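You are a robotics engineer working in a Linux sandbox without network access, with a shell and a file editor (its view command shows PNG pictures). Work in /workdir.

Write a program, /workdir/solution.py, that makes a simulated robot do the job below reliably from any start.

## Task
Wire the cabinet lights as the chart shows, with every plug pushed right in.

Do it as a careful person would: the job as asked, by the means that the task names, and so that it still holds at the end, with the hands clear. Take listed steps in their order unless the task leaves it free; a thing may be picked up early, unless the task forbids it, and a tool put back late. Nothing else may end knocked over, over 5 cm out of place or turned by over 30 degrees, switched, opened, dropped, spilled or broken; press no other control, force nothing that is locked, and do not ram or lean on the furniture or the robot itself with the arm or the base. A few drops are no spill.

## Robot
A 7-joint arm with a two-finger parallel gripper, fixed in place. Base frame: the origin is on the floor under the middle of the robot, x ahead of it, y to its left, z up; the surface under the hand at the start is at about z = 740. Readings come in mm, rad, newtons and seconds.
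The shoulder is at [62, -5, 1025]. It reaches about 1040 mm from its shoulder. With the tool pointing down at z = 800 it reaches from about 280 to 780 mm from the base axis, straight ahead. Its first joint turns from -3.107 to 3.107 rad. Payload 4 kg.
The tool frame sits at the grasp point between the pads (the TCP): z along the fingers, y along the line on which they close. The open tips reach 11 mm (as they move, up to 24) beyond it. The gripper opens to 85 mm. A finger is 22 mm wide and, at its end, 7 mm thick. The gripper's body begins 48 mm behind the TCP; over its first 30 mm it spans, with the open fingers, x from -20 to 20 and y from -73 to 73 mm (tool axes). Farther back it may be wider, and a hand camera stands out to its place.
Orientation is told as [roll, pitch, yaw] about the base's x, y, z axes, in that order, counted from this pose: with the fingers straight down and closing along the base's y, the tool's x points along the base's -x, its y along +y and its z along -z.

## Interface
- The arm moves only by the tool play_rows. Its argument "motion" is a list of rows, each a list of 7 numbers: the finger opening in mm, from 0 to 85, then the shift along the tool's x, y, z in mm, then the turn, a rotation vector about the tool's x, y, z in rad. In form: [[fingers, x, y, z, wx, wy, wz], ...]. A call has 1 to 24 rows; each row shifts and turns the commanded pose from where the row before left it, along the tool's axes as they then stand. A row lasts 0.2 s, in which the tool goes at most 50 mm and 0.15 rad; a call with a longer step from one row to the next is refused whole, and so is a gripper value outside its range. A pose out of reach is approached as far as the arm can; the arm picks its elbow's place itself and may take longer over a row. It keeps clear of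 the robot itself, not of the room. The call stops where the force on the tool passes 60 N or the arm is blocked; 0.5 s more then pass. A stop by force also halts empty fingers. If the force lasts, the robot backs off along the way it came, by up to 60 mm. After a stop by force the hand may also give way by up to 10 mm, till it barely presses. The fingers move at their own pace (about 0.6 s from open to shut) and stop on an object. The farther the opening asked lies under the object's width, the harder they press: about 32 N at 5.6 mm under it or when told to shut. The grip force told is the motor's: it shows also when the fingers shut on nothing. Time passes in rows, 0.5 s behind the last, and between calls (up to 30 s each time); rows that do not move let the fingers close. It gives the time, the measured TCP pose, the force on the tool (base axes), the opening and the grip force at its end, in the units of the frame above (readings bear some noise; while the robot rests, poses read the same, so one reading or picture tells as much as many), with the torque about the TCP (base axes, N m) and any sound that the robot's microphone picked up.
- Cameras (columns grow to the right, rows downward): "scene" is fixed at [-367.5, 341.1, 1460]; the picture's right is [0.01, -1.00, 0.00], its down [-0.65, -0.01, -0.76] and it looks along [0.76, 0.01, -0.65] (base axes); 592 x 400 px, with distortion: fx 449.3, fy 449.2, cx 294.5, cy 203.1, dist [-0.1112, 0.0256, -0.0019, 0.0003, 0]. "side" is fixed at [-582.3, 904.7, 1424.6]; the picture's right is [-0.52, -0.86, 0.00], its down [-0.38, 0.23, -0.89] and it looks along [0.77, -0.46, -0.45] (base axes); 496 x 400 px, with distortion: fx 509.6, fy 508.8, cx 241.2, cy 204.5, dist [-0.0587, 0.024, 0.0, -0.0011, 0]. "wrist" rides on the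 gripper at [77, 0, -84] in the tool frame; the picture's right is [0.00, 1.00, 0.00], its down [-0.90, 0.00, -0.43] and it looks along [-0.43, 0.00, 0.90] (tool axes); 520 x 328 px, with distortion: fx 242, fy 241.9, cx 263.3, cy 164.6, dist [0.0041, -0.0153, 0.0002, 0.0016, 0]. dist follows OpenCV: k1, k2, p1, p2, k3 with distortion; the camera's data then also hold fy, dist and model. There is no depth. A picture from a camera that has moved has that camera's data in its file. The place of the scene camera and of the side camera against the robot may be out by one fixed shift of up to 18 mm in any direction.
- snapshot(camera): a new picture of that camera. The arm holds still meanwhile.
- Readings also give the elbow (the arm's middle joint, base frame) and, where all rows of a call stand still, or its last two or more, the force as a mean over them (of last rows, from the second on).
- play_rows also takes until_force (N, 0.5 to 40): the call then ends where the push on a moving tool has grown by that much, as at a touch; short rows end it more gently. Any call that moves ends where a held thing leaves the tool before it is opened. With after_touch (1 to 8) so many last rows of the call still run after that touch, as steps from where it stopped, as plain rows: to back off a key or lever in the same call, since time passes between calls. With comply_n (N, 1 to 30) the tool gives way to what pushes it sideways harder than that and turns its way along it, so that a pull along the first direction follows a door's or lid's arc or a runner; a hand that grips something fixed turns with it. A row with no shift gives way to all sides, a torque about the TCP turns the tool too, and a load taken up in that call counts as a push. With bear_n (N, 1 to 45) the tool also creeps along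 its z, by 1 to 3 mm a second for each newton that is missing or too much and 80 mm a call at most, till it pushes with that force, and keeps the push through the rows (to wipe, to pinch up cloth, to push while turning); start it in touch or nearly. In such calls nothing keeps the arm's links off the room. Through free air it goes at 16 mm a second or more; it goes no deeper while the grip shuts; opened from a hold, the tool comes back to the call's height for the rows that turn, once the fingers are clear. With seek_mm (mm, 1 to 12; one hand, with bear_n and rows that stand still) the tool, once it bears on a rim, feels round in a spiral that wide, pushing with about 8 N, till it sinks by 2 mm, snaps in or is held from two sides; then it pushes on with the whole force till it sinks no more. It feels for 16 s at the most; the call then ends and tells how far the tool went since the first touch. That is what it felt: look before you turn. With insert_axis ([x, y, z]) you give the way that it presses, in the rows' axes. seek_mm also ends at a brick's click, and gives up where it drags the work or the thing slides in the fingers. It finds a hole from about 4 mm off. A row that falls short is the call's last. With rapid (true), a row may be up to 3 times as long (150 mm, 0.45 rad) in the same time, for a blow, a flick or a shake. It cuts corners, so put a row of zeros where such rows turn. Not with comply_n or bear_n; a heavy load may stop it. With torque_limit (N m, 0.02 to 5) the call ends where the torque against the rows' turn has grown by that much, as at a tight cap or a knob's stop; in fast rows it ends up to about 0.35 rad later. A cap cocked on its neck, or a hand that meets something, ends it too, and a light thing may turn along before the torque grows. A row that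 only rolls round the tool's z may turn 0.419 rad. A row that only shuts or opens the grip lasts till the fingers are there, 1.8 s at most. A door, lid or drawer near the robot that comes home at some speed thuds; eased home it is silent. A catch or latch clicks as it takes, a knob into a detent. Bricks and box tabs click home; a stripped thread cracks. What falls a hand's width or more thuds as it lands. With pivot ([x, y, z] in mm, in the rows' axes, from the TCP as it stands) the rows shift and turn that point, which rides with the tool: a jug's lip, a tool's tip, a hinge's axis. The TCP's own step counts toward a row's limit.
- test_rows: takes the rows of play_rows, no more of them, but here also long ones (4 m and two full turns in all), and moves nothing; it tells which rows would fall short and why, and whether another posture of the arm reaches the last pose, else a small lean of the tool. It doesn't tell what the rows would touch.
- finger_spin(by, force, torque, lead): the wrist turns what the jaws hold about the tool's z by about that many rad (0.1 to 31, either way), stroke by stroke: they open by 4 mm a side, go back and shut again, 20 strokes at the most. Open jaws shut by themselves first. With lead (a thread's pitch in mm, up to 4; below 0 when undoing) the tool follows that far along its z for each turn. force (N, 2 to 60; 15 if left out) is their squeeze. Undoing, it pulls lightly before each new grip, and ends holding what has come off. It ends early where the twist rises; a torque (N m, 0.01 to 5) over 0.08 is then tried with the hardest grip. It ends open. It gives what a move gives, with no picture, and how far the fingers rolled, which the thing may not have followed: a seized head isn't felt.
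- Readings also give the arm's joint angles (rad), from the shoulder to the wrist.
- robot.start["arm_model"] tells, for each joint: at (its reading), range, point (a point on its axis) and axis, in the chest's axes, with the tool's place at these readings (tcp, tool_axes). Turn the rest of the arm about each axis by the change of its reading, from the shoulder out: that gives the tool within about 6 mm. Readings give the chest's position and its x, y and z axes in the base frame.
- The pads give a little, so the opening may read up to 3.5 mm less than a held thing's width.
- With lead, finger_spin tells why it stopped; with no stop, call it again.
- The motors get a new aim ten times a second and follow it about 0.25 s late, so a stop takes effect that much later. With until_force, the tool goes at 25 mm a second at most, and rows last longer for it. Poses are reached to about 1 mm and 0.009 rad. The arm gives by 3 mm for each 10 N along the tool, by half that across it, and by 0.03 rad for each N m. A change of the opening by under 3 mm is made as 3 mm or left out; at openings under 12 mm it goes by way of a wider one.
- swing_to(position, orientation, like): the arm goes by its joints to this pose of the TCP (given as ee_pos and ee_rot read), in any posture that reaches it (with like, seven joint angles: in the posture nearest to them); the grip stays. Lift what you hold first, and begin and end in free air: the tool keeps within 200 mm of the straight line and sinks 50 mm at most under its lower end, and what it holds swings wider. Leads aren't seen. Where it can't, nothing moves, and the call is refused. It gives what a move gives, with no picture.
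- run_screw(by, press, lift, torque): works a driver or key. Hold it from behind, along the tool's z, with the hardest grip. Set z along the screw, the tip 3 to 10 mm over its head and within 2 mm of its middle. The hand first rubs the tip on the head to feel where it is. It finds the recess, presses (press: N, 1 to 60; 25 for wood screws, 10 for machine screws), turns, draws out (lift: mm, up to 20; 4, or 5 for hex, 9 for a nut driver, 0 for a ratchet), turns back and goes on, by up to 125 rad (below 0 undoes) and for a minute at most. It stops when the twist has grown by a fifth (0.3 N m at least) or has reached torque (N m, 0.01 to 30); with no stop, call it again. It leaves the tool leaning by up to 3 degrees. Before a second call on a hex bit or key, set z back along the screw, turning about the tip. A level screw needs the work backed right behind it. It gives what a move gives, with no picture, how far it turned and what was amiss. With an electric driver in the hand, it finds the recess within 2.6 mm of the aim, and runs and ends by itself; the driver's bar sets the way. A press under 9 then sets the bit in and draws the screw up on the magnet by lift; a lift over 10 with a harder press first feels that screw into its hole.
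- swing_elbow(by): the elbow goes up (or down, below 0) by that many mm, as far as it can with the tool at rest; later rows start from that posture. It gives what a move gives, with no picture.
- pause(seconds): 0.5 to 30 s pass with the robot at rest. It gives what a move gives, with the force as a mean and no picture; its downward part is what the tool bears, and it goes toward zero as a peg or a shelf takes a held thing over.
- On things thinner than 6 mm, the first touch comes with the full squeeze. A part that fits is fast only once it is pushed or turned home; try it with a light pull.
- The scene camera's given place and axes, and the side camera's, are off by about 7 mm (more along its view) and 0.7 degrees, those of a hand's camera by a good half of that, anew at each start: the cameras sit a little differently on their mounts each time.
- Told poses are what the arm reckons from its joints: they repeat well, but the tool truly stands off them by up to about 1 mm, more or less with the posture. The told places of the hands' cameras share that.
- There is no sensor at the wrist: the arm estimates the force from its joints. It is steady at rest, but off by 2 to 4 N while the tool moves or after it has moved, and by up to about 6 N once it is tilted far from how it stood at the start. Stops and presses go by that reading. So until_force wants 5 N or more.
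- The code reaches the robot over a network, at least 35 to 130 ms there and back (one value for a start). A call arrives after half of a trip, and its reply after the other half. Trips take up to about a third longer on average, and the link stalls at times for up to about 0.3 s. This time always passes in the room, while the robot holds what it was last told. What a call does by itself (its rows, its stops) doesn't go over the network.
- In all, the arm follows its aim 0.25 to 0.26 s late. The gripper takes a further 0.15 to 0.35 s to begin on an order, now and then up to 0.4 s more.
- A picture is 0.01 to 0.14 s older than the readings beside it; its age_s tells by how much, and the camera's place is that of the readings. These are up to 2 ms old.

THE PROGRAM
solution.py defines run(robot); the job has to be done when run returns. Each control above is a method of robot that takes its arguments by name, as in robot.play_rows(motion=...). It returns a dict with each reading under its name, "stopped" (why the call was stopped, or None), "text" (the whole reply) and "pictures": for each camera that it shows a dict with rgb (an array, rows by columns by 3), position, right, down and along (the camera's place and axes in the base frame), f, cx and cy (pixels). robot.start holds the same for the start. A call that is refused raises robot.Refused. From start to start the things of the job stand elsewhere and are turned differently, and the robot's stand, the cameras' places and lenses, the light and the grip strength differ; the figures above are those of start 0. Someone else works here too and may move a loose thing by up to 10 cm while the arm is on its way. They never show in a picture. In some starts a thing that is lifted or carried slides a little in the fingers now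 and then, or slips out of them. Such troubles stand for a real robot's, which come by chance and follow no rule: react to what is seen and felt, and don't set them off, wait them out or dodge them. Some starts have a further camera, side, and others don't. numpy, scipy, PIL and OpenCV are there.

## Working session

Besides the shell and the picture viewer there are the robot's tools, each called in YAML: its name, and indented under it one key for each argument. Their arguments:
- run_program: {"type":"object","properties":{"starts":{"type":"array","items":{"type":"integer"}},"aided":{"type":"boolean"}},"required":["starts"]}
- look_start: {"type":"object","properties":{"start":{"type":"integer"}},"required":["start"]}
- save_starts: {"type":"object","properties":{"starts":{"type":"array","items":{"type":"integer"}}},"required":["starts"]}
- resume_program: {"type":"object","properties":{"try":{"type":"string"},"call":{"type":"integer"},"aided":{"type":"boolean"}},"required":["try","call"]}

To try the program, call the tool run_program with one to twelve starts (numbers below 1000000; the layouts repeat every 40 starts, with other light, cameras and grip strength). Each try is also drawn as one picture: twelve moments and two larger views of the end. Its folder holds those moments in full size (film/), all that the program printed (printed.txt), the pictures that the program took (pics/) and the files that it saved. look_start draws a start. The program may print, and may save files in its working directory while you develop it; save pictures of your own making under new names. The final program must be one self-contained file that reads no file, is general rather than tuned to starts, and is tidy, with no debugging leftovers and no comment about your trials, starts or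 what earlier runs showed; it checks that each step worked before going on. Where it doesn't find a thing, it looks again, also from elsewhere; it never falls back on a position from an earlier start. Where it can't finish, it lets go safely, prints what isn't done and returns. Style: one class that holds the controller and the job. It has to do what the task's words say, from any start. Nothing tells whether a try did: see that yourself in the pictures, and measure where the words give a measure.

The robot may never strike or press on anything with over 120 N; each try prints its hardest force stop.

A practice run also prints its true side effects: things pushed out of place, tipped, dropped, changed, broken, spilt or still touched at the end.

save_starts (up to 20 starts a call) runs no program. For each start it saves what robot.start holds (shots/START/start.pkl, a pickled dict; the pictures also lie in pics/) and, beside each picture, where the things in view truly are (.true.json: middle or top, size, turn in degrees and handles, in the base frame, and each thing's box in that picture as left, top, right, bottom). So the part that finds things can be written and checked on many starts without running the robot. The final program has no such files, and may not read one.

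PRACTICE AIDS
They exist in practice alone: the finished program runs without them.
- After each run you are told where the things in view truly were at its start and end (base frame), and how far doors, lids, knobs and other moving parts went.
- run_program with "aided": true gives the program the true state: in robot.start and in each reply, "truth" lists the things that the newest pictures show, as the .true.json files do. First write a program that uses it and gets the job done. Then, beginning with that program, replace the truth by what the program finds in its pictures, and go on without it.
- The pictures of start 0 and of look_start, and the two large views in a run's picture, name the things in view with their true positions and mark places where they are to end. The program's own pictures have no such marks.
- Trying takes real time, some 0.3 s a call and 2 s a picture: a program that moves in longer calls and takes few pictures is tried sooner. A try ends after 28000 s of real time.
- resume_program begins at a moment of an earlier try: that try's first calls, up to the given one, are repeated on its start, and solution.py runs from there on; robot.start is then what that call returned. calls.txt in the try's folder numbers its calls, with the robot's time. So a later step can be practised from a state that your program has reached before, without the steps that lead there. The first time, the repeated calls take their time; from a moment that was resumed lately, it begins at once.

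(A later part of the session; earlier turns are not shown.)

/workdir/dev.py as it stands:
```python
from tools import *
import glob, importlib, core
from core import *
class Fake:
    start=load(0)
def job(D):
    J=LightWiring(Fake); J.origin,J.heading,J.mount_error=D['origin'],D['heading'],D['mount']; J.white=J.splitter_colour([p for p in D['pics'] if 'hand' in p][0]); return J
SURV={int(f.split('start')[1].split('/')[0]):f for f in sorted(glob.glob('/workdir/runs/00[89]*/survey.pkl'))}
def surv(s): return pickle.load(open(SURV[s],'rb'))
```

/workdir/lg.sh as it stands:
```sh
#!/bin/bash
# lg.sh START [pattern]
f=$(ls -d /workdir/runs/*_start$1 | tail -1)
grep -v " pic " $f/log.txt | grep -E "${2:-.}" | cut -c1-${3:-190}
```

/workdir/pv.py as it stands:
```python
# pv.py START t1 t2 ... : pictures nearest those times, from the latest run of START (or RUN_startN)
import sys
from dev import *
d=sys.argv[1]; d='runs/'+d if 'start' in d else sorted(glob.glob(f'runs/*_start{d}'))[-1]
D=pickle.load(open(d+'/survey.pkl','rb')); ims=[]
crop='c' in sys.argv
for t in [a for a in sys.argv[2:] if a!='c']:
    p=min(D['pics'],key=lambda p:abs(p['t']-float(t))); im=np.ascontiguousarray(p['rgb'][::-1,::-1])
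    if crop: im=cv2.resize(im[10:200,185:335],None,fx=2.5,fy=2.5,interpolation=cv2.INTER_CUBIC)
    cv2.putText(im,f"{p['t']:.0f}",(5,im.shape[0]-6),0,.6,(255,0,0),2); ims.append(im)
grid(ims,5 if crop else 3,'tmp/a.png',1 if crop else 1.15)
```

run_program:
  starts: [2,3,4,5,7,9,11,16]

```text
start 2: the program ran to its end; ended at 830 s after 432 calls; force stops 0; side effects: none; picture: runs/027_start2/film.png
truly, at the start (base frame, mm): black light lead middle [226.0, 607.0, 743.0]; black light plug middle [325.0, 672.0, 747.0], turned -75.0 degrees; black light plug middle [336.0, 629.0, 747.0], turned -75.0 degrees; grey light lead middle [573.0, 11.0, 744.0]; grey light plug middle [564.0, 129.0, 747.0], turned -6.0 degrees; grey light plug middle [608.0, 120.0, 747.0], turned -7.0 degrees; white light lead middle [106.0, 508.0, 743.0]; white light plug middle [111.0, 624.0, 747.0], turned -14.0 degrees; white light plug middle [154.0, 614.0, 747.0], turned -14.0 degrees; white light lead middle [632.0, -31.0, 744.0]; white light plug middle [680.0, 73.0, 747.0], turned -32.0 degrees; white light plug middle [716.0, 51.0, 747.0], turned -35.0 degrees; white light lead middle [731.0, 145.0, 743.0]; white light plug middle [815.0, 224.0, 747.0], turned -58.0 degrees; white light plug middle [839.0, 187.0, 747.0], turned -58.0 degrees
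truly, at the end (base frame, mm): black light lead middle [204.0, 367.0, 769.0]; black light plug middle [302.0, 420.0, 789.0], turned 7.0 degrees; black light plug middle [266.0, 457.0, 789.0], turned -45.0 degrees; grey light lead middle [260.0, 308.0, 761.0]; grey light plug middle [327.0, 395.0, 789.0], turned -45.0 degrees; grey light plug middle [357.0, 365.0, 789.0], turned -45.0 degrees; white light lead middle [355.0, 231.0, 763.0]; white light plug middle [468.0, 254.0, 789.0], turned -45.0 degrees; white light plug middle [382.0, 340.0, 789.0], turned -45.0 degrees; white light lead middle [380.0, 195.0, 767.0]; white light plug middle [511.0, 211.0, 789.0], turned 135.0 degrees; white light plug middle [408.0, 314.0, 789.0], turned 135.0 degrees; white light lead middle [417.0, 160.0, 763.0]; white light plug middle [433.0, 289.0, 789.0], turned -151.0 degrees; white light plug middle [554.0, 168.0, 789.0], turned -45.0 degrees; wiring chart middle [649.0, 495.0, 873.0], turned -40.0 degrees
black lead: the lead slipped out of the fingers
black lead: the lead can't be taken as it was seen
black lead: the lead can't be taken as it was seen
black lead: the lead can't be taken as it was seen
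black lead: the lead can't be taken as it was seen
black lead: the lead can't be taken as it was seen
push sensor OUT 0 None [-0.5 -4.6 -0.4]
push sensor OUT 0 None [-0.6 -6.4 -0.6]
white lead: the lead slipped out of the fingers
white lead: the lead can't be taken as it was seen
plugged 10 pics 105

start 3: the program ran to its end; ended at 580 s after 268 calls; force stops 0; side effects: none; picture: runs/027_start3/film.png
truly, at the start (base frame, mm): black light lead middle [190.0, 349.0, 742.0]; black light plug middle [256.0, 446.0, 747.0], turned -45.0 degrees; black light plug middle [287.0, 414.0, 747.0], turned -45.0 degrees; grey light lead middle [608.0, 115.0, 743.0]; grey light plug middle [688.0, 200.0, 747.0], turned -54.0 degrees; grey light plug middle [714.0, 164.0, 747.0], turned -54.0 degrees; white light lead middle [218.0, 601.0, 743.0]; white light plug middle [243.0, 715.0, 747.0], turned -23.0 degrees; white light plug middle [283.0, 697.0, 747.0], turned -23.0 degrees; white light lead middle [740.0, 130.0, 743.0]; white light plug middle [846.0, 182.0, 747.0], turned -82.0 degrees; white light plug middle [852.0, 139.0, 747.0], turned -82.0 degrees; white light lead middle [694.0, -149.0, 743.0]; white light plug middle [700.0, -33.0, 747.0], turned -14.0 degrees; white light plug middle [743.0, -43.0, 747.0], turned -14.0 degrees
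truly, at the end (base frame, mm): black light lead middle [203.0, 362.0, 774.0]; black light plug middle [302.0, 421.0, 789.0], turned 135.0 degrees; black light plug middle [266.0, 456.0, 789.0], turned -45.0 degrees; grey light lead middle [270.0, 300.0, 763.0]; grey light plug middle [357.0, 365.0, 789.0], turned -45.0 degrees; grey light plug middle [327.0, 395.0, 789.0], turned 135.0 degrees; white light lead middle [388.0, 185.0, 768.0]; white light plug middle [511.0, 211.0, 789.0], turned 135.0 degrees; white light plug middle [408.0, 314.0, 789.0], turned -45.0 degrees; white light lead middle [421.0, 159.0, 772.0]; white light plug middle [433.0, 289.0, 789.0], turned 135.0 degrees; white light plug middle [554.0, 168.0, 789.0], turned -22.0 degrees; white light lead middle [347.0, 222.0, 762.0]; white light plug middle [382.0, 340.0, 789.0], turned -45.0 degrees; white light plug middle [468.0, 254.0, 789.0], turned -45.0 degrees; wiring chart middle [655.0, 564.0, 873.0], turned -37.0 degrees
grey lead: the lead slipped out of the fingers
push light 1 0 None [ 0.7 -3.4 -0.9]
push light 1 0 None [ 0.8 -6.3 -1.3]
white lead: the lead slipped out of the fingers
plugged 10 pics 52

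start 4: the program ran to its end; ended at 624 s after 292 calls; force stops 0; side effects: none; picture: runs/027_start4/film.png
truly, at the start (base frame, mm): black light lead middle [194.0, 641.0, 743.0]; black light plug middle [299.0, 691.0, 747.0], turned -76.0 degrees; black light plug middle [310.0, 649.0, 747.0], turned -76.0 degrees; grey light lead middle [502.0, 117.0, 743.0]; grey light plug middle [596.0, 186.0, 747.0], turned -64.0 degrees; grey light plug middle [615.0, 146.0, 747.0], turned -64.0 degrees; white light lead middle [39.0, 558.0, 743.0]; white light plug middle [101.0, 657.0, 747.0], turned -43.0 degrees; white light plug middle [133.0, 627.0, 747.0], turned -43.0 degrees; white light lead middle [666.0, 116.0, 743.0]; white light plug middle [662.0, 233.0, 747.0], turned -9.0 degrees; white light plug middle [705.0, 226.0, 747.0], turned -9.0 degrees; white light lead middle [593.0, -47.0, 743.0]; white light plug middle [696.0, 7.0, 747.0], turned -73.0 degrees; white light plug middle [709.0, -35.0, 747.0], turned -73.0 degrees; wiring chart middle [639.0, 507.0, 873.0], turned -46.0 degrees
truly, at the end (base frame, mm): black light lead middle [163.0, 405.0, 763.0]; black light plug middle [230.0, 492.0, 789.0], turned -45.0 degrees; black light plug middle [266.0, 456.0, 789.0], turned -45.0 degrees; grey light lead middle [227.0, 338.0, 774.0]; grey light plug middle [321.0, 401.0, 789.0], turned 134.0 degrees; grey light plug middle [292.0, 430.0, 789.0], turned -45.0 degrees; white light lead middle [331.0, 252.0, 763.0]; white light plug middle [347.0, 375.0, 789.0], turned 135.0 degrees; white light plug middle [433.0, 290.0, 789.0], turned -92.0 degrees; white light lead middle [390.0, 188.0, 767.0]; white light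 plug middle [519.0, 203.0, 789.0], turned 135.0 degrees; white light plug middle [398.0, 324.0, 789.0], turned -45.0 degrees; white light lead middle [346.0, 226.0, 763.0]; white light plug middle [372.0, 350.0, 789.0], turned -45.0 degrees; white light plug middle [476.0, 246.0, 789.0], turned -45.0 degrees; wiring chart middle [639.0, 507.0, 873.0], turned -46.0 degrees
white lead: the lead slipped out of the fingers
white lead: the lead slipped out of the fingers
plugged 10 pics 54

start 5: the program ran to its end; ended at 554 s after 274 calls; force stops 0; side effects: none; picture: runs/027_start5/film.png
truly, at the start (base frame, mm): black light lead middle [258.0, 700.0, 743.0]; black light plug middle [344.0, 756.0, 747.0], turned -47.0 degrees; black light plug middle [374.0, 724.0, 747.0], turned -47.0 degrees; grey light lead middle [428.0, 201.0, 743.0]; grey light plug middle [539.0, 238.0, 747.0], turned -82.0 degrees; grey light plug middle [544.0, 194.0, 747.0], turned -82.0 degrees; white light lead middle [17.0, 689.0, 743.0]; white light plug middle [50.0, 801.0, 747.0], turned -27.0 degrees; white light plug middle [89.0, 780.0, 747.0], turned -27.0 degrees; white light lead middle [728.0, 176.0, 743.0]; white light plug middle [727.0, 292.0, 747.0], turned -10.0 degrees; white light plug middle [770.0, 284.0, 747.0], turned -10.0 degrees; white light lead middle [698.0, 19.0, 743.0]; white light plug middle [715.0, 134.0, 747.0], turned -20.0 degrees; white light plug middle [757.0, 119.0, 747.0], turned -20.0 degrees
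truly, at the end (base frame, mm): black light lead middle [145.0, 503.0, 762.0]; black light plug middle [231.0, 562.0, 789.0], turned 135.0 degrees; black light plug middle [195.0, 598.0, 789.0], turned -45.0 degrees; grey light lead middle [189.0, 450.0, 764.0]; grey light plug middle [257.0, 536.0, 789.0], turned -45.0 degrees; grey light plug middle [286.0, 507.0, 789.0], turned -45.0 degrees; white light lead middle [352.0, 296.0, 766.0]; white light plug middle [483.0, 309.0, 789.0], turned 135.0 degrees; white light plug middle [363.0, 430.0, 789.0], turned -45.0 degrees; white light lead middle [277.0, 363.0, 762.0]; white light plug middle [312.0, 481.0, 789.0], turned -45.0 degrees; white light plug middle [397.0, 396.0, 789.0], turned -45.0 degrees; white light lead middle [312.0, 329.0, 768.0]; white light plug middle [440.0, 353.0, 789.0], turned 135.0 degrees; white light plug middle [337.0, 456.0, 789.0], turned 135.0 degrees; wiring chart middle [659.0, 609.0, 873.0], turned -62.0 degrees
grey lead: the lead slipped out of the fingers
white lead: the lead slipped out of the fingers
push light 3 0 None [ 0.5 -4.6  0.3]
push light 3 0 None [ 0.5 -5.7 -0. ]
push light 3 -2.5 None [-0.7 -9.  -2.2]
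plugged 10 pics 52

start 7: the program ran to its end; ended at 536 s after 261 calls; force stops 0; side effects: none; picture: runs/027_start7/film.png
truly, at the start (base frame, mm): black light lead middle [390.0, 280.0, 743.0]; black light plug middle [506.0, 283.0, 747.0], turned -99.0 degrees; black light plug middle [499.0, 239.0, 747.0], turned -99.0 degrees; grey light lead middle [417.0, -284.0, 743.0]; grey light plug middle [533.0, -298.0, 747.0], turned -108.0 degrees; grey light plug middle [519.0, -340.0, 747.0], turned -108.0 degrees; white light lead middle [463.0, 300.0, 743.0]; white light plug middle [580.0, 304.0, 747.0], turned -98.0 degrees; white light plug middle [571.0, 261.0, 747.0], turned -98.0 degrees; white light lead middle [510.0, -361.0, 743.0]; white light plug middle [629.0, -368.0, 747.0], turned -123.0 degrees; white light plug middle [606.0, -405.0, 747.0], turned -123.0 degrees; white light lead middle [371.0, -564.0, 743.0]; white light plug middle [477.0, -517.0, 747.0], turned -77.0 degrees; white light plug middle [487.0, -560.0, 747.0], turned -77.0 degrees; wiring chart middle [776.0, 49.0, 873.0], turned -86.0 degrees
truly, at the end (base frame, mm): black light lead middle [301.0, 168.0, 764.0]; black light plug middle [411.0, 185.0, 789.0], turned -90.0 degrees; black light plug middle [411.0, 134.0, 789.0], turned -90.0 degrees; grey light lead middle [302.0, 87.0, 764.0]; grey light plug middle [411.0, 98.0, 789.0], turned -90.0 degrees; grey light plug middle [411.0, 56.0, 789.0], turned -90.0 degrees; white light lead middle [304.0, -88.0, 763.0]; white light plug middle [411.0, -16.0, 789.0], turned -90.0 degrees; white light plug middle [411.0, -162.0, 789.0], turned -90.0 degrees; white light lead middle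 [307.0, -33.0, 774.0]; white light plug middle [411.0, -101.0, 789.0], turned 90.0 degrees; white light plug middle [411.0, 20.0, 789.0], turned -90.0 degrees; white light lead middle [306.0, -135.0, 766.0]; white light plug middle [411.0, -52.0, 789.0], turned -90.0 degrees; white light plug middle [411.0, -223.0, 789.0], turned -90.0 degrees; wiring chart middle [776.0, 49.0, 873.0], turned -86.0 degrees
black lead: the lead slipped out of the fingers
white lead: the lead slipped out of the fingers
white lead: the lead slipped out of the fingers
plugged 10 pics 48

start 9: the program ran to its end; ended at 1532 s after 838 calls; force stops 0; side effects: none; picture: runs/027_start9/film.png
truly, at the start (base frame, mm): black light lead middle [149.0, 571.0, 743.0]; black light plug middle [230.0, 657.0, 747.0], turned -58.0 degrees; black light plug middle [253.0, 620.0, 747.0], turned -58.0 degrees; grey light lead middle [622.0, 223.0, 744.0]; grey light plug middle [708.0, 304.0, 747.0], turned -63.0 degrees; grey light plug middle [728.0, 265.0, 747.0], turned -63.0 degrees; white light lead middle [-8.0, 584.0, 743.0]; white light plug middle [99.0, 630.0, 747.0], turned -78.0 degrees; white light plug middle [108.0, 587.0, 747.0], turned -78.0 degrees; white light lead middle [679.0, 201.0, 743.0]; white light plug middle [789.0, 237.0, 747.0], turned -83.0 degrees; white light plug middle [795.0, 193.0, 747.0], turned -83.0 degrees; white light lead middle [659.0, 29.0, 743.0]; white light plug middle [715.0, 131.0, 747.0], turned -39.0 degrees; white light plug middle [749.0, 103.0, 747.0], turned -39.0 degrees
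truly, at the end (base frame, mm): black light lead middle [171.0, 395.0, 762.0]; black light plug middle [230.0, 492.0, 789.0], turned -45.0 degrees; black light plug middle [266.0, 456.0, 789.0], turned -45.0 degrees; grey light lead middle [224.0, 343.0, 775.0]; grey light plug middle [322.0, 401.0, 789.0], turned 135.0 degrees; grey light plug middle [292.0, 430.0, 789.0], turned -45.0 degrees; white light lead middle [323.0, 189.0, 748.0]; white light plug middle [342.0, 298.0, 747.0], turned 169.0 degrees; white light plug middle [359.0, 297.0, 747.0], turned 155.0 degrees; white light lead middle [313.0, 258.0, 760.0]; white light plug middle [347.0, 375.0, 789.0], turned -45.0 degrees; white light plug middle [433.0, 290.0, 789.0], turned -45.0 degrees; white light lead middle [350.0, 230.0, 769.0]; white light plug middle [476.0, 246.0, 789.0], turned -177.0 degrees; white light plug middle [372.0, 349.0, 788.0], turned -45.0 degrees; wiring chart middle [677.0, 593.0, 873.0], turned -58.0 degrees
white lead: the lead slipped out of the fingers
white lead: the lead slipped out of the fingers
white lead: the fingers met something on the way down
white lead: the fingers met something on the way down
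white lead: the fingers met something on the way down
white lead: the fingers didn't shut on the lead as expected
white lead: the lead can't be taken as it was seen
white lead: the lead can't be taken as it was seen
white lead: the lead can't be taken as it was seen
white lead: the lead can't be taken as it was seen
white lead: the lead can't be taken as it was seen
white lead: no white lead that can be taken was found
white lead: the fingers didn't shut on the lead as expected
white lead: the fingers met something on the way down
white lead: the fingers met something on the way down
white lead: the fingers didn't shut on the lead as expected
white lead: the fingers met something on the way down
white lead: the fingers met something on the way down
white lead: the lead can't be taken as it was seen
white lead: the lead can't be taken as it was seen
white lead: no white lead that can be taken was found
white lead: the lead can't be taken as it was seen
white lead: the lead can't be taken as it was seen
white lead: the lead can't be taken as it was seen
white lead: no white lead that can be taken was found
Not done: white lead from splitter 3 to light 3
plugged 8 pics 293

start 11: the program ran to its end; ended at 607 s after 292 calls; force stops 0; side effects: none; picture: runs/027_start11/film.png
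truly, at the start (base frame, mm): black light lead middle [438.0, 199.0, 743.0]; black light plug middle [554.0, 192.0, 747.0], turned -104.0 degrees; black light plug middle [543.0, 149.0, 747.0], turned -104.0 degrees; grey light lead middle [391.0, -420.0, 743.0]; grey light plug middle [491.0, -381.0, 747.0], turned -64.0 degrees; grey light plug middle [510.0, -421.0, 747.0], turned -64.0 degrees; white light lead middle [467.0, 306.0, 743.0]; white light plug middle [583.0, 296.0, 747.0], turned -106.0 degrees; white light plug middle [571.0, 254.0, 747.0], turned -106.0 degrees; white light lead middle [319.0, -468.0, 743.0]; white light plug middle [435.0, -469.0, 747.0], turned -101.0 degrees; white light plug middle [427.0, -512.0, 747.0], turned -101.0 degrees; white light lead middle [291.0, -657.0, 743.0]; white light plug middle [390.0, -597.0, 747.0], turned -69.0 degrees; white light plug middle [406.0, -638.0, 747.0], turned -69.0 degrees
truly, at the end (base frame, mm): black light lead middle [307.0, 81.0, 774.0]; black light plug middle [411.0, 34.0, 789.0], turned 90.0 degrees; black light plug middle [411.0, 85.0, 789.0], turned -90.0 degrees; grey light lead middle [303.0, -22.0, 770.0]; grey light plug middle [411.0, -44.0, 789.0], turned -5.0 degrees; grey light plug middle [411.0, -2.0, 789.0], turned -90.0 degrees; white light lead middle [302.0, -136.0, 763.0]; white light plug middle [411.0, -80.0, 789.0], turned -90.0 degrees; white light plug middle [411.0, -201.0, 789.0], turned -90.0 degrees; white light lead middle [305.0, -185.0, 771.0]; white light plug middle [411.0, -262.0, 789.0], turned 90.0 degrees; white light plug middle [411.0, -116.0, 789.0], turned -55.0 degrees; white light lead middle [305.0, -235.0, 766.0]; white light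 plug middle [411.0, -152.0, 789.0], turned -90.0 degrees; white light plug middle [411.0, -323.0, 789.0], turned -90.0 degrees; wiring chart middle [718.0, -230.0, 873.0], turned -98.0 degrees
black lead: the lead slipped out of the fingers
push sensor OUT 0 None [ 1.  -4.5  2.3]
white lead: the lead slipped out of the fingers
plugged 10 pics 56

start 16: the program ran to its end; ended at 750 s after 349 calls; force stops 0; side effects: none; picture: runs/027_start16/film.png
truly, at the start (base frame, mm): black light lead middle [196.0, 489.0, 743.0]; black light plug middle [256.0, 589.0, 747.0], turned -42.0 degrees; black light plug middle [289.0, 559.0, 747.0], turned -42.0 degrees; grey light lead middle [598.0, 86.0, 743.0]; grey light plug middle [675.0, 173.0, 747.0], turned -52.0 degrees; grey light plug middle [702.0, 138.0, 747.0], turned -52.0 degrees; white light lead middle [162.0, 675.0, 743.0]; white light plug middle [264.0, 731.0, 747.0], turned -72.0 degrees; white light plug middle [277.0, 689.0, 747.0], turned -72.0 degrees; white light lead middle [668.0, 43.0, 743.0]; white light plug middle [749.0, 127.0, 747.0], turned -55.0 degrees; white light plug middle [775.0, 90.0, 747.0], turned -55.0 degrees; white light lead middle [824.0, 22.0, 743.0]; white light plug middle [872.0, 128.0, 747.0], turned -35.0 degrees; white light plug middle [908.0, 103.0, 747.0], turned -35.0 degrees
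truly, at the end (base frame, mm): black light lead middle [237.0, 401.0, 764.0]; black light plug middle [301.0, 492.0, 789.0], turned -45.0 degrees; black light plug middle [337.0, 456.0, 789.0], turned -45.0 degrees; grey light lead middle [315.0, 334.0, 773.0]; grey light plug middle [392.0, 401.0, 789.0], turned 135.0 degrees; grey light plug middle [363.0, 430.0, 789.0], turned 135.0 degrees; white light lead middle [396.0, 248.0, 768.0]; white light plug middle [503.0, 290.0, 789.0], turned 135.0 degrees; white light plug middle [418.0, 375.0, 789.0], turned -45.0 degrees; white light lead middle [414.0, 228.0, 767.0]; white light plug middle [443.0, 350.0, 789.0], turned -45.0 degrees; white light plug middle [546.0, 246.0, 789.0], turned -45.0 degrees; white light lead middle [457.0, 191.0, 765.0]; white light plug middle [469.0, 324.0, 789.0], turned 135.0 degrees; white light plug middle [590.0, 203.0, 789.0], turned -45.0 degrees; wiring chart middle [607.0, 649.0, 873.0], turned -65.0 degrees
grey lead: the lead slipped out of the fingers
grey lead: the fingers didn't shut on the lead as expected
white lead: the lead slipped out of the fingers
plugged 10 pics 69
```

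```bash
cd /workdir; ./lg.sh 9 'DROP|MISHAP|grasp|shut|draw|put_down|push|posture|survey' 170 | awk '$1>400 && $1<760' | head -70; echo;  ./lg.sh 2 'DROP|MISHAP|grasp|shut|draw|posture|survey' 170 | awk '$1<260' | head -60
```

```text
402 shut 13.9 [ 0.5  1.4 -1.2]
427 DROP splitter 3 2 [ 226.  -38. 1238.]
431 MISHAP the lead slipped out of the fingers
431 put_down [ 226.  -38. 1238.] False None None 0.0 [-1. -0. -3.]
435 survey [477. -88. 916.] [('w', 228.0, -54.0, 69, 0.65)]
438 survey [225. -41. 916.] [('w', 242.0, -34.0, 29, 0.82), ('w', 232.0, -55.0, 72, 0.79)]
440 survey [232. -25. 936.] [('w', 241.0, -35.0, 28, 0.81), ('w', 232.0, -55.0, 70, 0.81)]
443 survey [240.   0. 875.] [('w', 241.0, -35.0, 27, 0.82), ('w', 231.0, -56.0, 70, 0.79)]
445 survey [232. -21. 876.] [('w', 242.0, -35.0, 28, 0.81), ('w', 232.0, -55.0, 72, 0.8)]
445 draw [232. -55. 747.] [0.66 0.  ]
454 drawn 2.2000000000000455 [ 1. -2.  4.]
457 drawn 0.0 [ 1. -0. -1.]
461 survey [232. -21. 875.] [('w', 238.0, -50.0, 16, 1.0), ('w', 231.0, -73.0, -126, 0.55), ('w', 219.0, -66.0, 62, 0.51)]
464 survey [237. -55. 842.] [('w', 238.0, -50.0, 15, 0.8), ('w', 230.0, -71.0, -123, 0.57), ('w', 219.0, -66.0, 67, 0.52)]
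464 grasp white [238. -50. 747.] [1.05 0.3  0.  ] 23 1.87
470 MISHAP the fingers met something on the way down
470 put_down [241. -61. 780.] False stopped in row 13: the force on the tool changed by as much as was asked; the commanded pose now lies on the row's line, as far along 
473 survey [238. -20. 936.] [('w', 238.0, -51.0, 16, 0.8), ('w', 225.0, -69.0, 54, 0.67)]
476 survey [238. -18. 875.] [('w', 238.0, -50.0, 16, 0.8), ('w', 225.0, -68.0, 54, 0.7)]
478 survey [225. -35. 876.] [('w', 238.0, -51.0, 15, 0.79), ('w', 224.0, -68.0, 56, 0.56), ('w', 235.0, -73.0, -132, 0.49)]
480 survey [ 257. -122.  916.] [('w', 238.0, -50.0, 16, 0.76)]
483 survey [ 282. -113.  916.] [('w', 237.0, -50.0, 16, 0.77), ('w', 271.0, -165.0, -166, 0.62), ('w', 263.0, -140.0, 22, 0.5)]
487 survey [241. -62. 842.] [('w', 238.0, -50.0, 15, 0.81), ('w', 218.0, -66.0, -112, 0.53)]
487 grasp white [238. -50. 747.] [ 7.34  0.   -0.1 ] 23 3.69
493 MISHAP the fingers met something on the way down
493 put_down [236. -54. 779.] False stopped in row 14: the force on the tool changed by as much as was asked; the commanded pose now lies on the row's line, as far along 
497 survey [237. -19. 936.] [('w', 238.0, -50.0, 16, 0.78), ('w', 225.0, -68.0, 54, 0.63)]
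500 survey [238. -16. 875.] [('w', 238.0, -50.0, 16, 0.8), ('w', 225.0, -68.0, 54, 0.69)]
502 survey [224. -34. 876.] [('w', 238.0, -50.0, 15, 0.78), ('w', 224.0, -68.0, 55, 0.58)]
504 survey [ 257. -121.  916.] [('w', 238.0, -51.0, 15, 0.76)]
506 survey [ 281. -113.  916.] [('w', 238.0, -51.0, 13, 0.73), ('w', 269.0, -157.0, -164, 0.58), ('w', 264.0, -144.0, -147, 0.48), ('w', 220.0, -66.0, 69, 0.48), ('w', 23
510 survey [237. -56. 842.] [('w', 238.0, -50.0, 15, 0.79), ('w', 230.0, -71.0, -124, 0.56)]
510 grasp white [238. -50. 747.] [1.05 0.3  0.  ] 23 5.96
516 MISHAP the fingers met something on the way down
516 put_down [240. -62. 780.] False stopped in row 14: the force on the tool changed by as much as was asked; the commanded pose now lies on the row's line, as far along 
520 survey [238. -20. 936.] [('w', 238.0, -50.0, 17, 0.78), ('w', 230.0, -71.0, -124, 0.57)]
522 survey [238. -15. 876.] [('w', 238.0, -50.0, 17, 0.8), ('w', 225.0, -68.0, 53, 0.71)]
525 survey [ 258. -121.  916.] [('w', 238.0, -50.0, 15, 0.74), ('w', 224.0, -67.0, 57, 0.61), ('w', 271.0, -156.0, -163, 0.47)]
530 survey [715.  37. 974.] []
536 survey [101. 165. 955.] []
540 survey [340. 164. 955.] []
545 survey [-247.   20.  969.] []
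549 survey [-91. 107. 959.] []
555 survey [558. 107. 958.] []
560 survey [200. -85. 955.] [('w', 238.0, -50.0, 18, 0.8), ('w', 276.0, -165.0, -168, 0.64), ('w', 273.0, -151.0, -159, 0.53)]
564 survey [ 274. -160.  842.] [('w', 237.0, -50.0, 16, 0.74), ('w', 271.0, -164.0, -167, 0.69), ('w', 266.0, -144.0, -161, 0.55), ('w', 254.0, -113.0, 18, 0.48)]
564 grasp white [ 271. -164.  747.] [7.29 0.   0.  ] 30 1.61
571 shut 1.2 [ 0.2  0.4 -0.8]
571 MISHAP the fingers didn't shut on the lead as expected
571 put_down [ 270. -160.  768.] False None None 1.2 [ 0.  0. -1.]
575 survey [ 270. -134.  936.] [('w', 237.0, -50.0, 14, 0.75), ('w', 273.0, -167.0, -163, 0.7)]
578 survey [237. -17. 875.] [('w', 237.0, -50.0, 14, 0.79), ('w', 224.0, -67.0, 52, 0.61)]
580 survey [ 273. -134.  876.] [('w', 237.0, -50.0, 14, 0.78), ('w', 270.0, -158.0, -161, 0.53)]
582 survey [ 253. -122.  916.] [('w', 237.0, -50.0, 13, 0.76), ('w', 223.0, -67.0, 56, 0.63)]
586 survey [ 253. -104.  916.] [('w', 237.0, -50.0, 15, 0.77), ('w', 222.0, -67.0, 56, 0.63), ('w', 274.0, -166.0, -162, 0.49)]
590 survey [ 271. -164.  842.] [('w', 236.0, -49.0, 13, 0.78), ('w', 270.0, -164.0, -165, 0.63), ('w', 264.0, -140.0, -161, 0.67), ('w', 223.0, -67.0, 54, 0.52), ('w', 25
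590 MISHAP the lead can't be taken as it was seen
590 put_down [ 271. -164.  842.] False None None 56.0 [-1. -1. -1.]
594 survey [ 264. -109.  936.] [('w', 237.0, -49.0, 15, 0.77), ('w', 273.0, -166.0, -161, 0.6), ('w', 222.0, -66.0, 56, 0.54)]
596 survey [237. -15. 875.] [('w', 237.0, -50.0, 15, 0.78), ('w', 224.0, -67.0, 52, 0.69)]
599 survey [ 255. -121.  915.] [('w', 237.0, -51.0, 13, 0.74), ('w', 223.0, -67.0, 55, 0.63)]
604 survey [519. -65. 956.] [('w', 224.0, -67.0, 50, 0.75), ('w', 234.0, -53.0, 7, 0.53)]
608 survey [227. -70. 842.] [('w', 224.0, -68.0, 53, 0.8), ('w', 237.0, -49.0, 14, 0.78)]
608 MISHAP the lead can't be taken as it was seen
608 put_down [227. -70. 842.] False None None 56.0 [-1.  1. -1.]
614 survey [ 269. -134.  935.] [('w', 237.0, -51.0, 14, 0.75), ('w', 273.0, -167.0, -163, 0.67), ('w', 222.0, -66.0, 56, 0.62)]
618 survey [239. -17. 877.] [('w', 237.0, -50.0, 15, 0.78), ('w', 229.0, -71.0, -125, 0.58)]
620 survey [ 273. -134.  876.] [('w', 237.0, -49.0, 15, 0.83), ('w', 273.0, -168.0, -164, 0.66)]
623 survey [ 254. -122.  915.] [('w', 237.0, -51.0, 13, 0.75), ('w', 222.0, -66.0, 56, 0.64)]
626 survey [ 253. -103.  916.] [('w', 238.0, -51.0, 13, 0.74), ('w', 222.0, -66.0, 57, 0.61), ('w', 274.0, -166.0, -162, 0.49)]

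34 survey [-90. 114. 955.] [('b', -73.0, 158.0, -28, 1.0), ('b', -112.0, 180.0, -28, 0.99), ('w', -191.0, 17.0, 33, 0.8)]
37 survey [-75. 155. 842.] [('b', -111.0, 180.0, -28, 1.0), ('b', -73.0, 158.0, -29, 0.97)]
37 grasp black [-73. 158. 747.] [6.56 0.   0.  ] 30 0.24
43 shut 13.9 [ 0.6 -0.6  1.4]
56 DROP driver OUT 1 [ -89.  169. 1048.]
59 MISHAP the lead slipped out of the fingers
62 survey [-88. 155. 922.] [('b', -84.0, 100.0, 18, 0.7)]
64 survey [-84. 129. 936.] [('b', -64.0, 39.0, 25, 0.62), ('b', -82.0, 95.0, 16, 0.59), ('b', -75.0, 71.0, 21, 0.62), ('b', -69.0, 55.0, 22, 0.61)]
66 survey [-63.  72. 876.] [('w', -191.0, 17.0, 34, 0.83), ('w', -229.0, -6.0, 33, 0.73), ('b', -61.0, 38.0, 16, 0.64), ('b', -57.0, 20.0, -167, 0.64), ('b', -82.0, 93.0,
68 survey [-74. 106. 876.] [('b', -64.0, 42.0, 18, 0.66), ('b', -57.0, 19.0, -167, 0.64), ('b', -119.0, 182.0, -126, 0.58), ('b', -80.0, 88.0, -168, 0.47), ('b', -76.0, 7
70 survey [-34. -28. 916.] [('w', -191.0, 18.0, 34, 0.96), ('w', -229.0, -5.0, 34, 0.87), ('b', -117.0, 180.0, -128, 0.77), ('b', -62.0, 41.0, 15, 0.6), ('b', -59.0, 24.0
75 survey [-86. 118. 839.] [('w', -192.0, 17.0, 34, 0.67), ('b', -79.0, 86.0, 17, 0.86), ('b', -85.0, 103.0, 17, 0.71), ('b', -69.0, 51.0, 22, 0.61), ('b', -76.0, 72.0, -
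75 MISHAP the lead can't be taken as it was seen
80 survey [-76. 103. 935.] [('w', -191.0, 17.0, 34, 0.86), ('w', 49.0, 191.0, -161, 0.59), ('b', -56.0, 19.0, -160, 0.67), ('b', -65.0, 46.0, 18, 0.67), ('b', -62.0, 33.0
82 survey [-56.  54. 876.] [('w', -191.0, 18.0, 33, 0.84), ('w', -229.0, -6.0, 34, 0.73), ('b', -118.0, 181.0, -128, 0.7), ('b', -81.0, 90.0, -167, 0.64), ('b', -66.0, 51
89 survey [-82.  94. 842.] [('b', -91.0, 116.0, 17, 0.69), ('w', -191.0, 16.0, 32, 0.53), ('b', -84.0, 92.0, -169, 0.55)]
89 MISHAP the lead can't be taken as it was seen
98 survey [-90. 141. 939.] [('b', -73.0, 65.0, 23, 0.71), ('b', -83.0, 96.0, 17, 0.68), ('b', -78.0, 83.0, 17, 0.7)]
100 survey [-73.  99. 877.] [('w', -191.0, 17.0, 33, 0.77), ('b', -62.0, 38.0, 17, 0.62), ('b', -119.0, 181.0, -127, 0.59), ('b', -79.0, 84.0, -168, 0.46), ('b', -75.0, 7
102 survey [-83. 129. 876.] [('b', -79.0, 86.0, -168, 0.49), ('b', -74.0, 68.0, -167, 0.5), ('b', -67.0, 49.0, -166, 0.48)]
103 survey [-78. 118. 876.] [('b', -66.0, 47.0, 21, 0.68), ('b', -78.0, 82.0, -168, 0.56), ('b', -82.0, 94.0, 15, 0.57), ('b', -119.0, 179.0, -136, 0.51), ('b', -71.0, 60
106 survey [-45.  -3. 916.] [('w', -191.0, 18.0, 34, 0.94), ('w', -229.0, -5.0, 33, 0.88), ('b', -118.0, 181.0, -127, 0.72), ('b', -60.0, 28.0, -168, 0.49)]
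108 survey [-62.  26. 915.] [('w', -191.0, 18.0, 34, 0.93), ('w', -229.0, -5.0, 34, 0.85), ('b', -119.0, 186.0, -128, 0.54)]
110 survey [-57.  13. 916.] [('w', -192.0, 18.0, 33, 0.94), ('w', -229.0, -5.0, 33, 0.85), ('b', -58.0, 25.0, -169, 0.45)]
114 survey [-107.  148.  840.] [('b', -76.0, 73.0, -165, 0.8), ('b', -86.0, 105.0, 17, 0.67), ('b', -118.0, 174.0, -141, 0.5)]
114 MISHAP the lead can't be taken as it was seen
118 survey [-86. 135. 935.] [('b', -67.0, 46.0, 24, 0.65), ('b', -75.0, 74.0, 19, 0.69), ('b', -81.0, 90.0, 17, 0.64), ('b', -72.0, 61.0, 22, 0.62), ('b', -86.0, 105.0, 1
121 survey [-67.  80. 876.] [('w', -191.0, 17.0, 33, 0.81), ('w', -229.0, -6.0, 33, 0.72), ('b', -56.0, 19.0, -163, 0.69), ('b', -80.0, 88.0, -168, 0.59), ('b', -60.0, 33
122 survey [-76. 108. 877.] [('b', -62.0, 39.0, 19, 0.67), ('b', -79.0, 84.0, -168, 0.46), ('b', -74.0, 72.0, 15, 0.46)]
124 survey [-80. 124. 876.] [('b', -66.0, 45.0, 25, 0.58), ('b', -82.0, 92.0, 15, 0.56), ('b', -74.0, 70.0, 18, 0.58), ('b', -119.0, 179.0, -134, 0.5)]
126 survey [-71.  95. 877.] [('w', -191.0, 17.0, 33, 0.79), ('b', -57.0, 19.0, -164, 0.71), ('b', -61.0, 37.0, 17, 0.66), ('b', -81.0, 89.0, -168, 0.45)]
129 survey [-38. -21. 916.] [('w', -191.0, 18.0, 33, 0.95), ('w', -229.0, -5.0, 34, 0.87), ('b', -59.0, 25.0, -172, 0.58)]
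131 survey [-53.   4. 916.] [('w', -192.0, 18.0, 33, 0.94), ('w', -230.0, -4.0, 34, 0.86), ('b', -58.0, 26.0, -169, 0.47)]
134 survey [-59.  21. 915.] [('w', -191.0, 18.0, 33, 0.94), ('w', -229.0, -5.0, 34, 0.86)]
136 survey [-45.  -7. 916.] [('w', -192.0, 18.0, 33, 0.96), ('w', -230.0, -4.0, 34, 0.87), ('b', -118.0, 181.0, -133, 0.73), ('b', -59.0, 29.0, -169, 0.46)]
140 survey [-85. 115. 839.] [('w', -192.0, 17.0, 34, 0.65), ('b', -79.0, 84.0, 17, 0.88), ('b', -86.0, 105.0, 17, 0.7), ('b', -68.0, 49.0, 22, 0.59), ('b', -119.0, 185.0,
140 MISHAP the lead can't be taken as it was seen
145 survey [-79. 114. 936.] [('b', -66.0, 47.0, 19, 0.68), ('b', -80.0, 89.0, 16, 0.61), ('b', -57.0, 18.0, -164, 0.65), ('b', -75.0, 74.0, 17, 0.61), ('b', -61.0, 35.0, 
147 survey [-66.  80. 876.] [('w', -191.0, 17.0, 33, 0.81), ('w', -229.0, -6.0, 33, 0.73), ('b', -118.0, 183.0, -124, 0.65), ('b', -56.0, 19.0, -163, 0.69), ('b', -82.0, 
149 survey [-56.  53. 876.] [('w', -192.0, 18.0, 34, 0.85), ('w', -229.0, -6.0, 34, 0.73), ('b', -118.0, 182.0, -124, 0.72), ('b', -80.0, 89.0, -168, 0.6), ('b', -62.0, 3
151 survey [-43. -22. 916.] [('w', -191.0, 18.0, 33, 0.96), ('w', -229.0, -5.0, 34, 0.87), ('b', -118.0, 180.0, -131, 0.8), ('w', 51.0, 189.0, -151, 0.64)]
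154 survey [-77.  82. 916.] [('w', -191.0, 17.0, 33, 0.88), ('w', -228.0, -5.0, 33, 0.77), ('b', -119.0, 182.0, -132, 0.64)]
158 survey [-71.  72. 842.] [('w', -191.0, 17.0, 33, 0.7), ('w', -229.0, -6.0, 34, 0.62), ('b', -88.0, 110.0, 21, 0.65), ('b', -77.0, 81.0, -155, 0.53)]
158 MISHAP the lead can't be taken as it was seen
162 survey [-110.  182.  950.] [('b', -116.0, 189.0, 32, 0.52)]
168 survey [553.  94. 965.] [('w', 605.0, 17.0, 10, 0.96), ('w', 596.0, 201.0, -12, 0.96), ('w', 553.0, 211.0, -13, 0.96), ('w', 562.0, 15.0, -153, 0.46)]
172 survey [201. -86. 956.] [('g', 444.0, -35.0, 37, 0.72), ('g', 481.0, -10.0, 38, 0.52)]
176 survey [519. -66. 956.] [('g', 480.0, -9.0, 37, 0.97), ('w', 606.0, 17.0, 9, 0.97), ('g', 443.0, -34.0, 38, 0.95), ('w', 553.0, 212.0, -14, 0.92), ('w', 596.0, 202.0,
182 survey [-108.  -66.  956.] [('w', -228.0, -5.0, 32, 0.97), ('w', -191.0, 19.0, 31, 0.97), ('b', -119.0, 179.0, -134, 0.84)]
185 survey [-116.  191.  890.] [('b', -118.0, 182.0, -112, 0.6)]
187 survey [-154.  185.  938.] []
191 survey [-110.  148.  839.] [('b', -83.0, 95.0, 17, 0.75), ('w', 61.0, 187.0, 162, 0.53), ('b', -116.0, 171.0, -145, 0.46)]
191 grasp None [-106.  144.  742.] [1.22 0.   0.  ] 16 4.69
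198 shut 2.6 [ 1.2 -2.9  4.1]
240 survey [241. -88. 916.] [('b', 206.0, -81.0, -63, 0.95), ('b', 3.0, -38.0, -11, 0.92), ('g', 444.0, -34.0, 38, 0.78), ('g', 482.0, -9.0, 38, 0.64)]
243 survey [ -3. -89. 916.] [('b', 2.0, -39.0, -11, 1.0), ('w', -192.0, 18.0, 33, 0.94), ('b', 204.0, -82.0, -64, 0.97), ('w', -230.0, -4.0, 34, 0.9)]
245 survey [  1.  -8. 936.] [('b', 204.0, -82.0, -63, 0.98), ('b', 2.0, -37.0, -11, 0.95), ('w', -192.0, 19.0, 34, 0.89), ('w', -229.0, -5.0, 34, 0.82)]
249 survey [200. -84. 841.] [('b', 206.0, -81.0, -62, 0.98)]
249 grasp black [206. -81. 747.] [5.98 0.   0.  ] 30 -0.48
256 shut 13.9 [ 1.9 -0.2 -0.5]
```

```bash
cd /workdir && python pv.py 9 438 461 464 483 560 && cp tmp/a.png tmp/b.png && python pv.py 2 62 70 75
```

```text
(no output)
```

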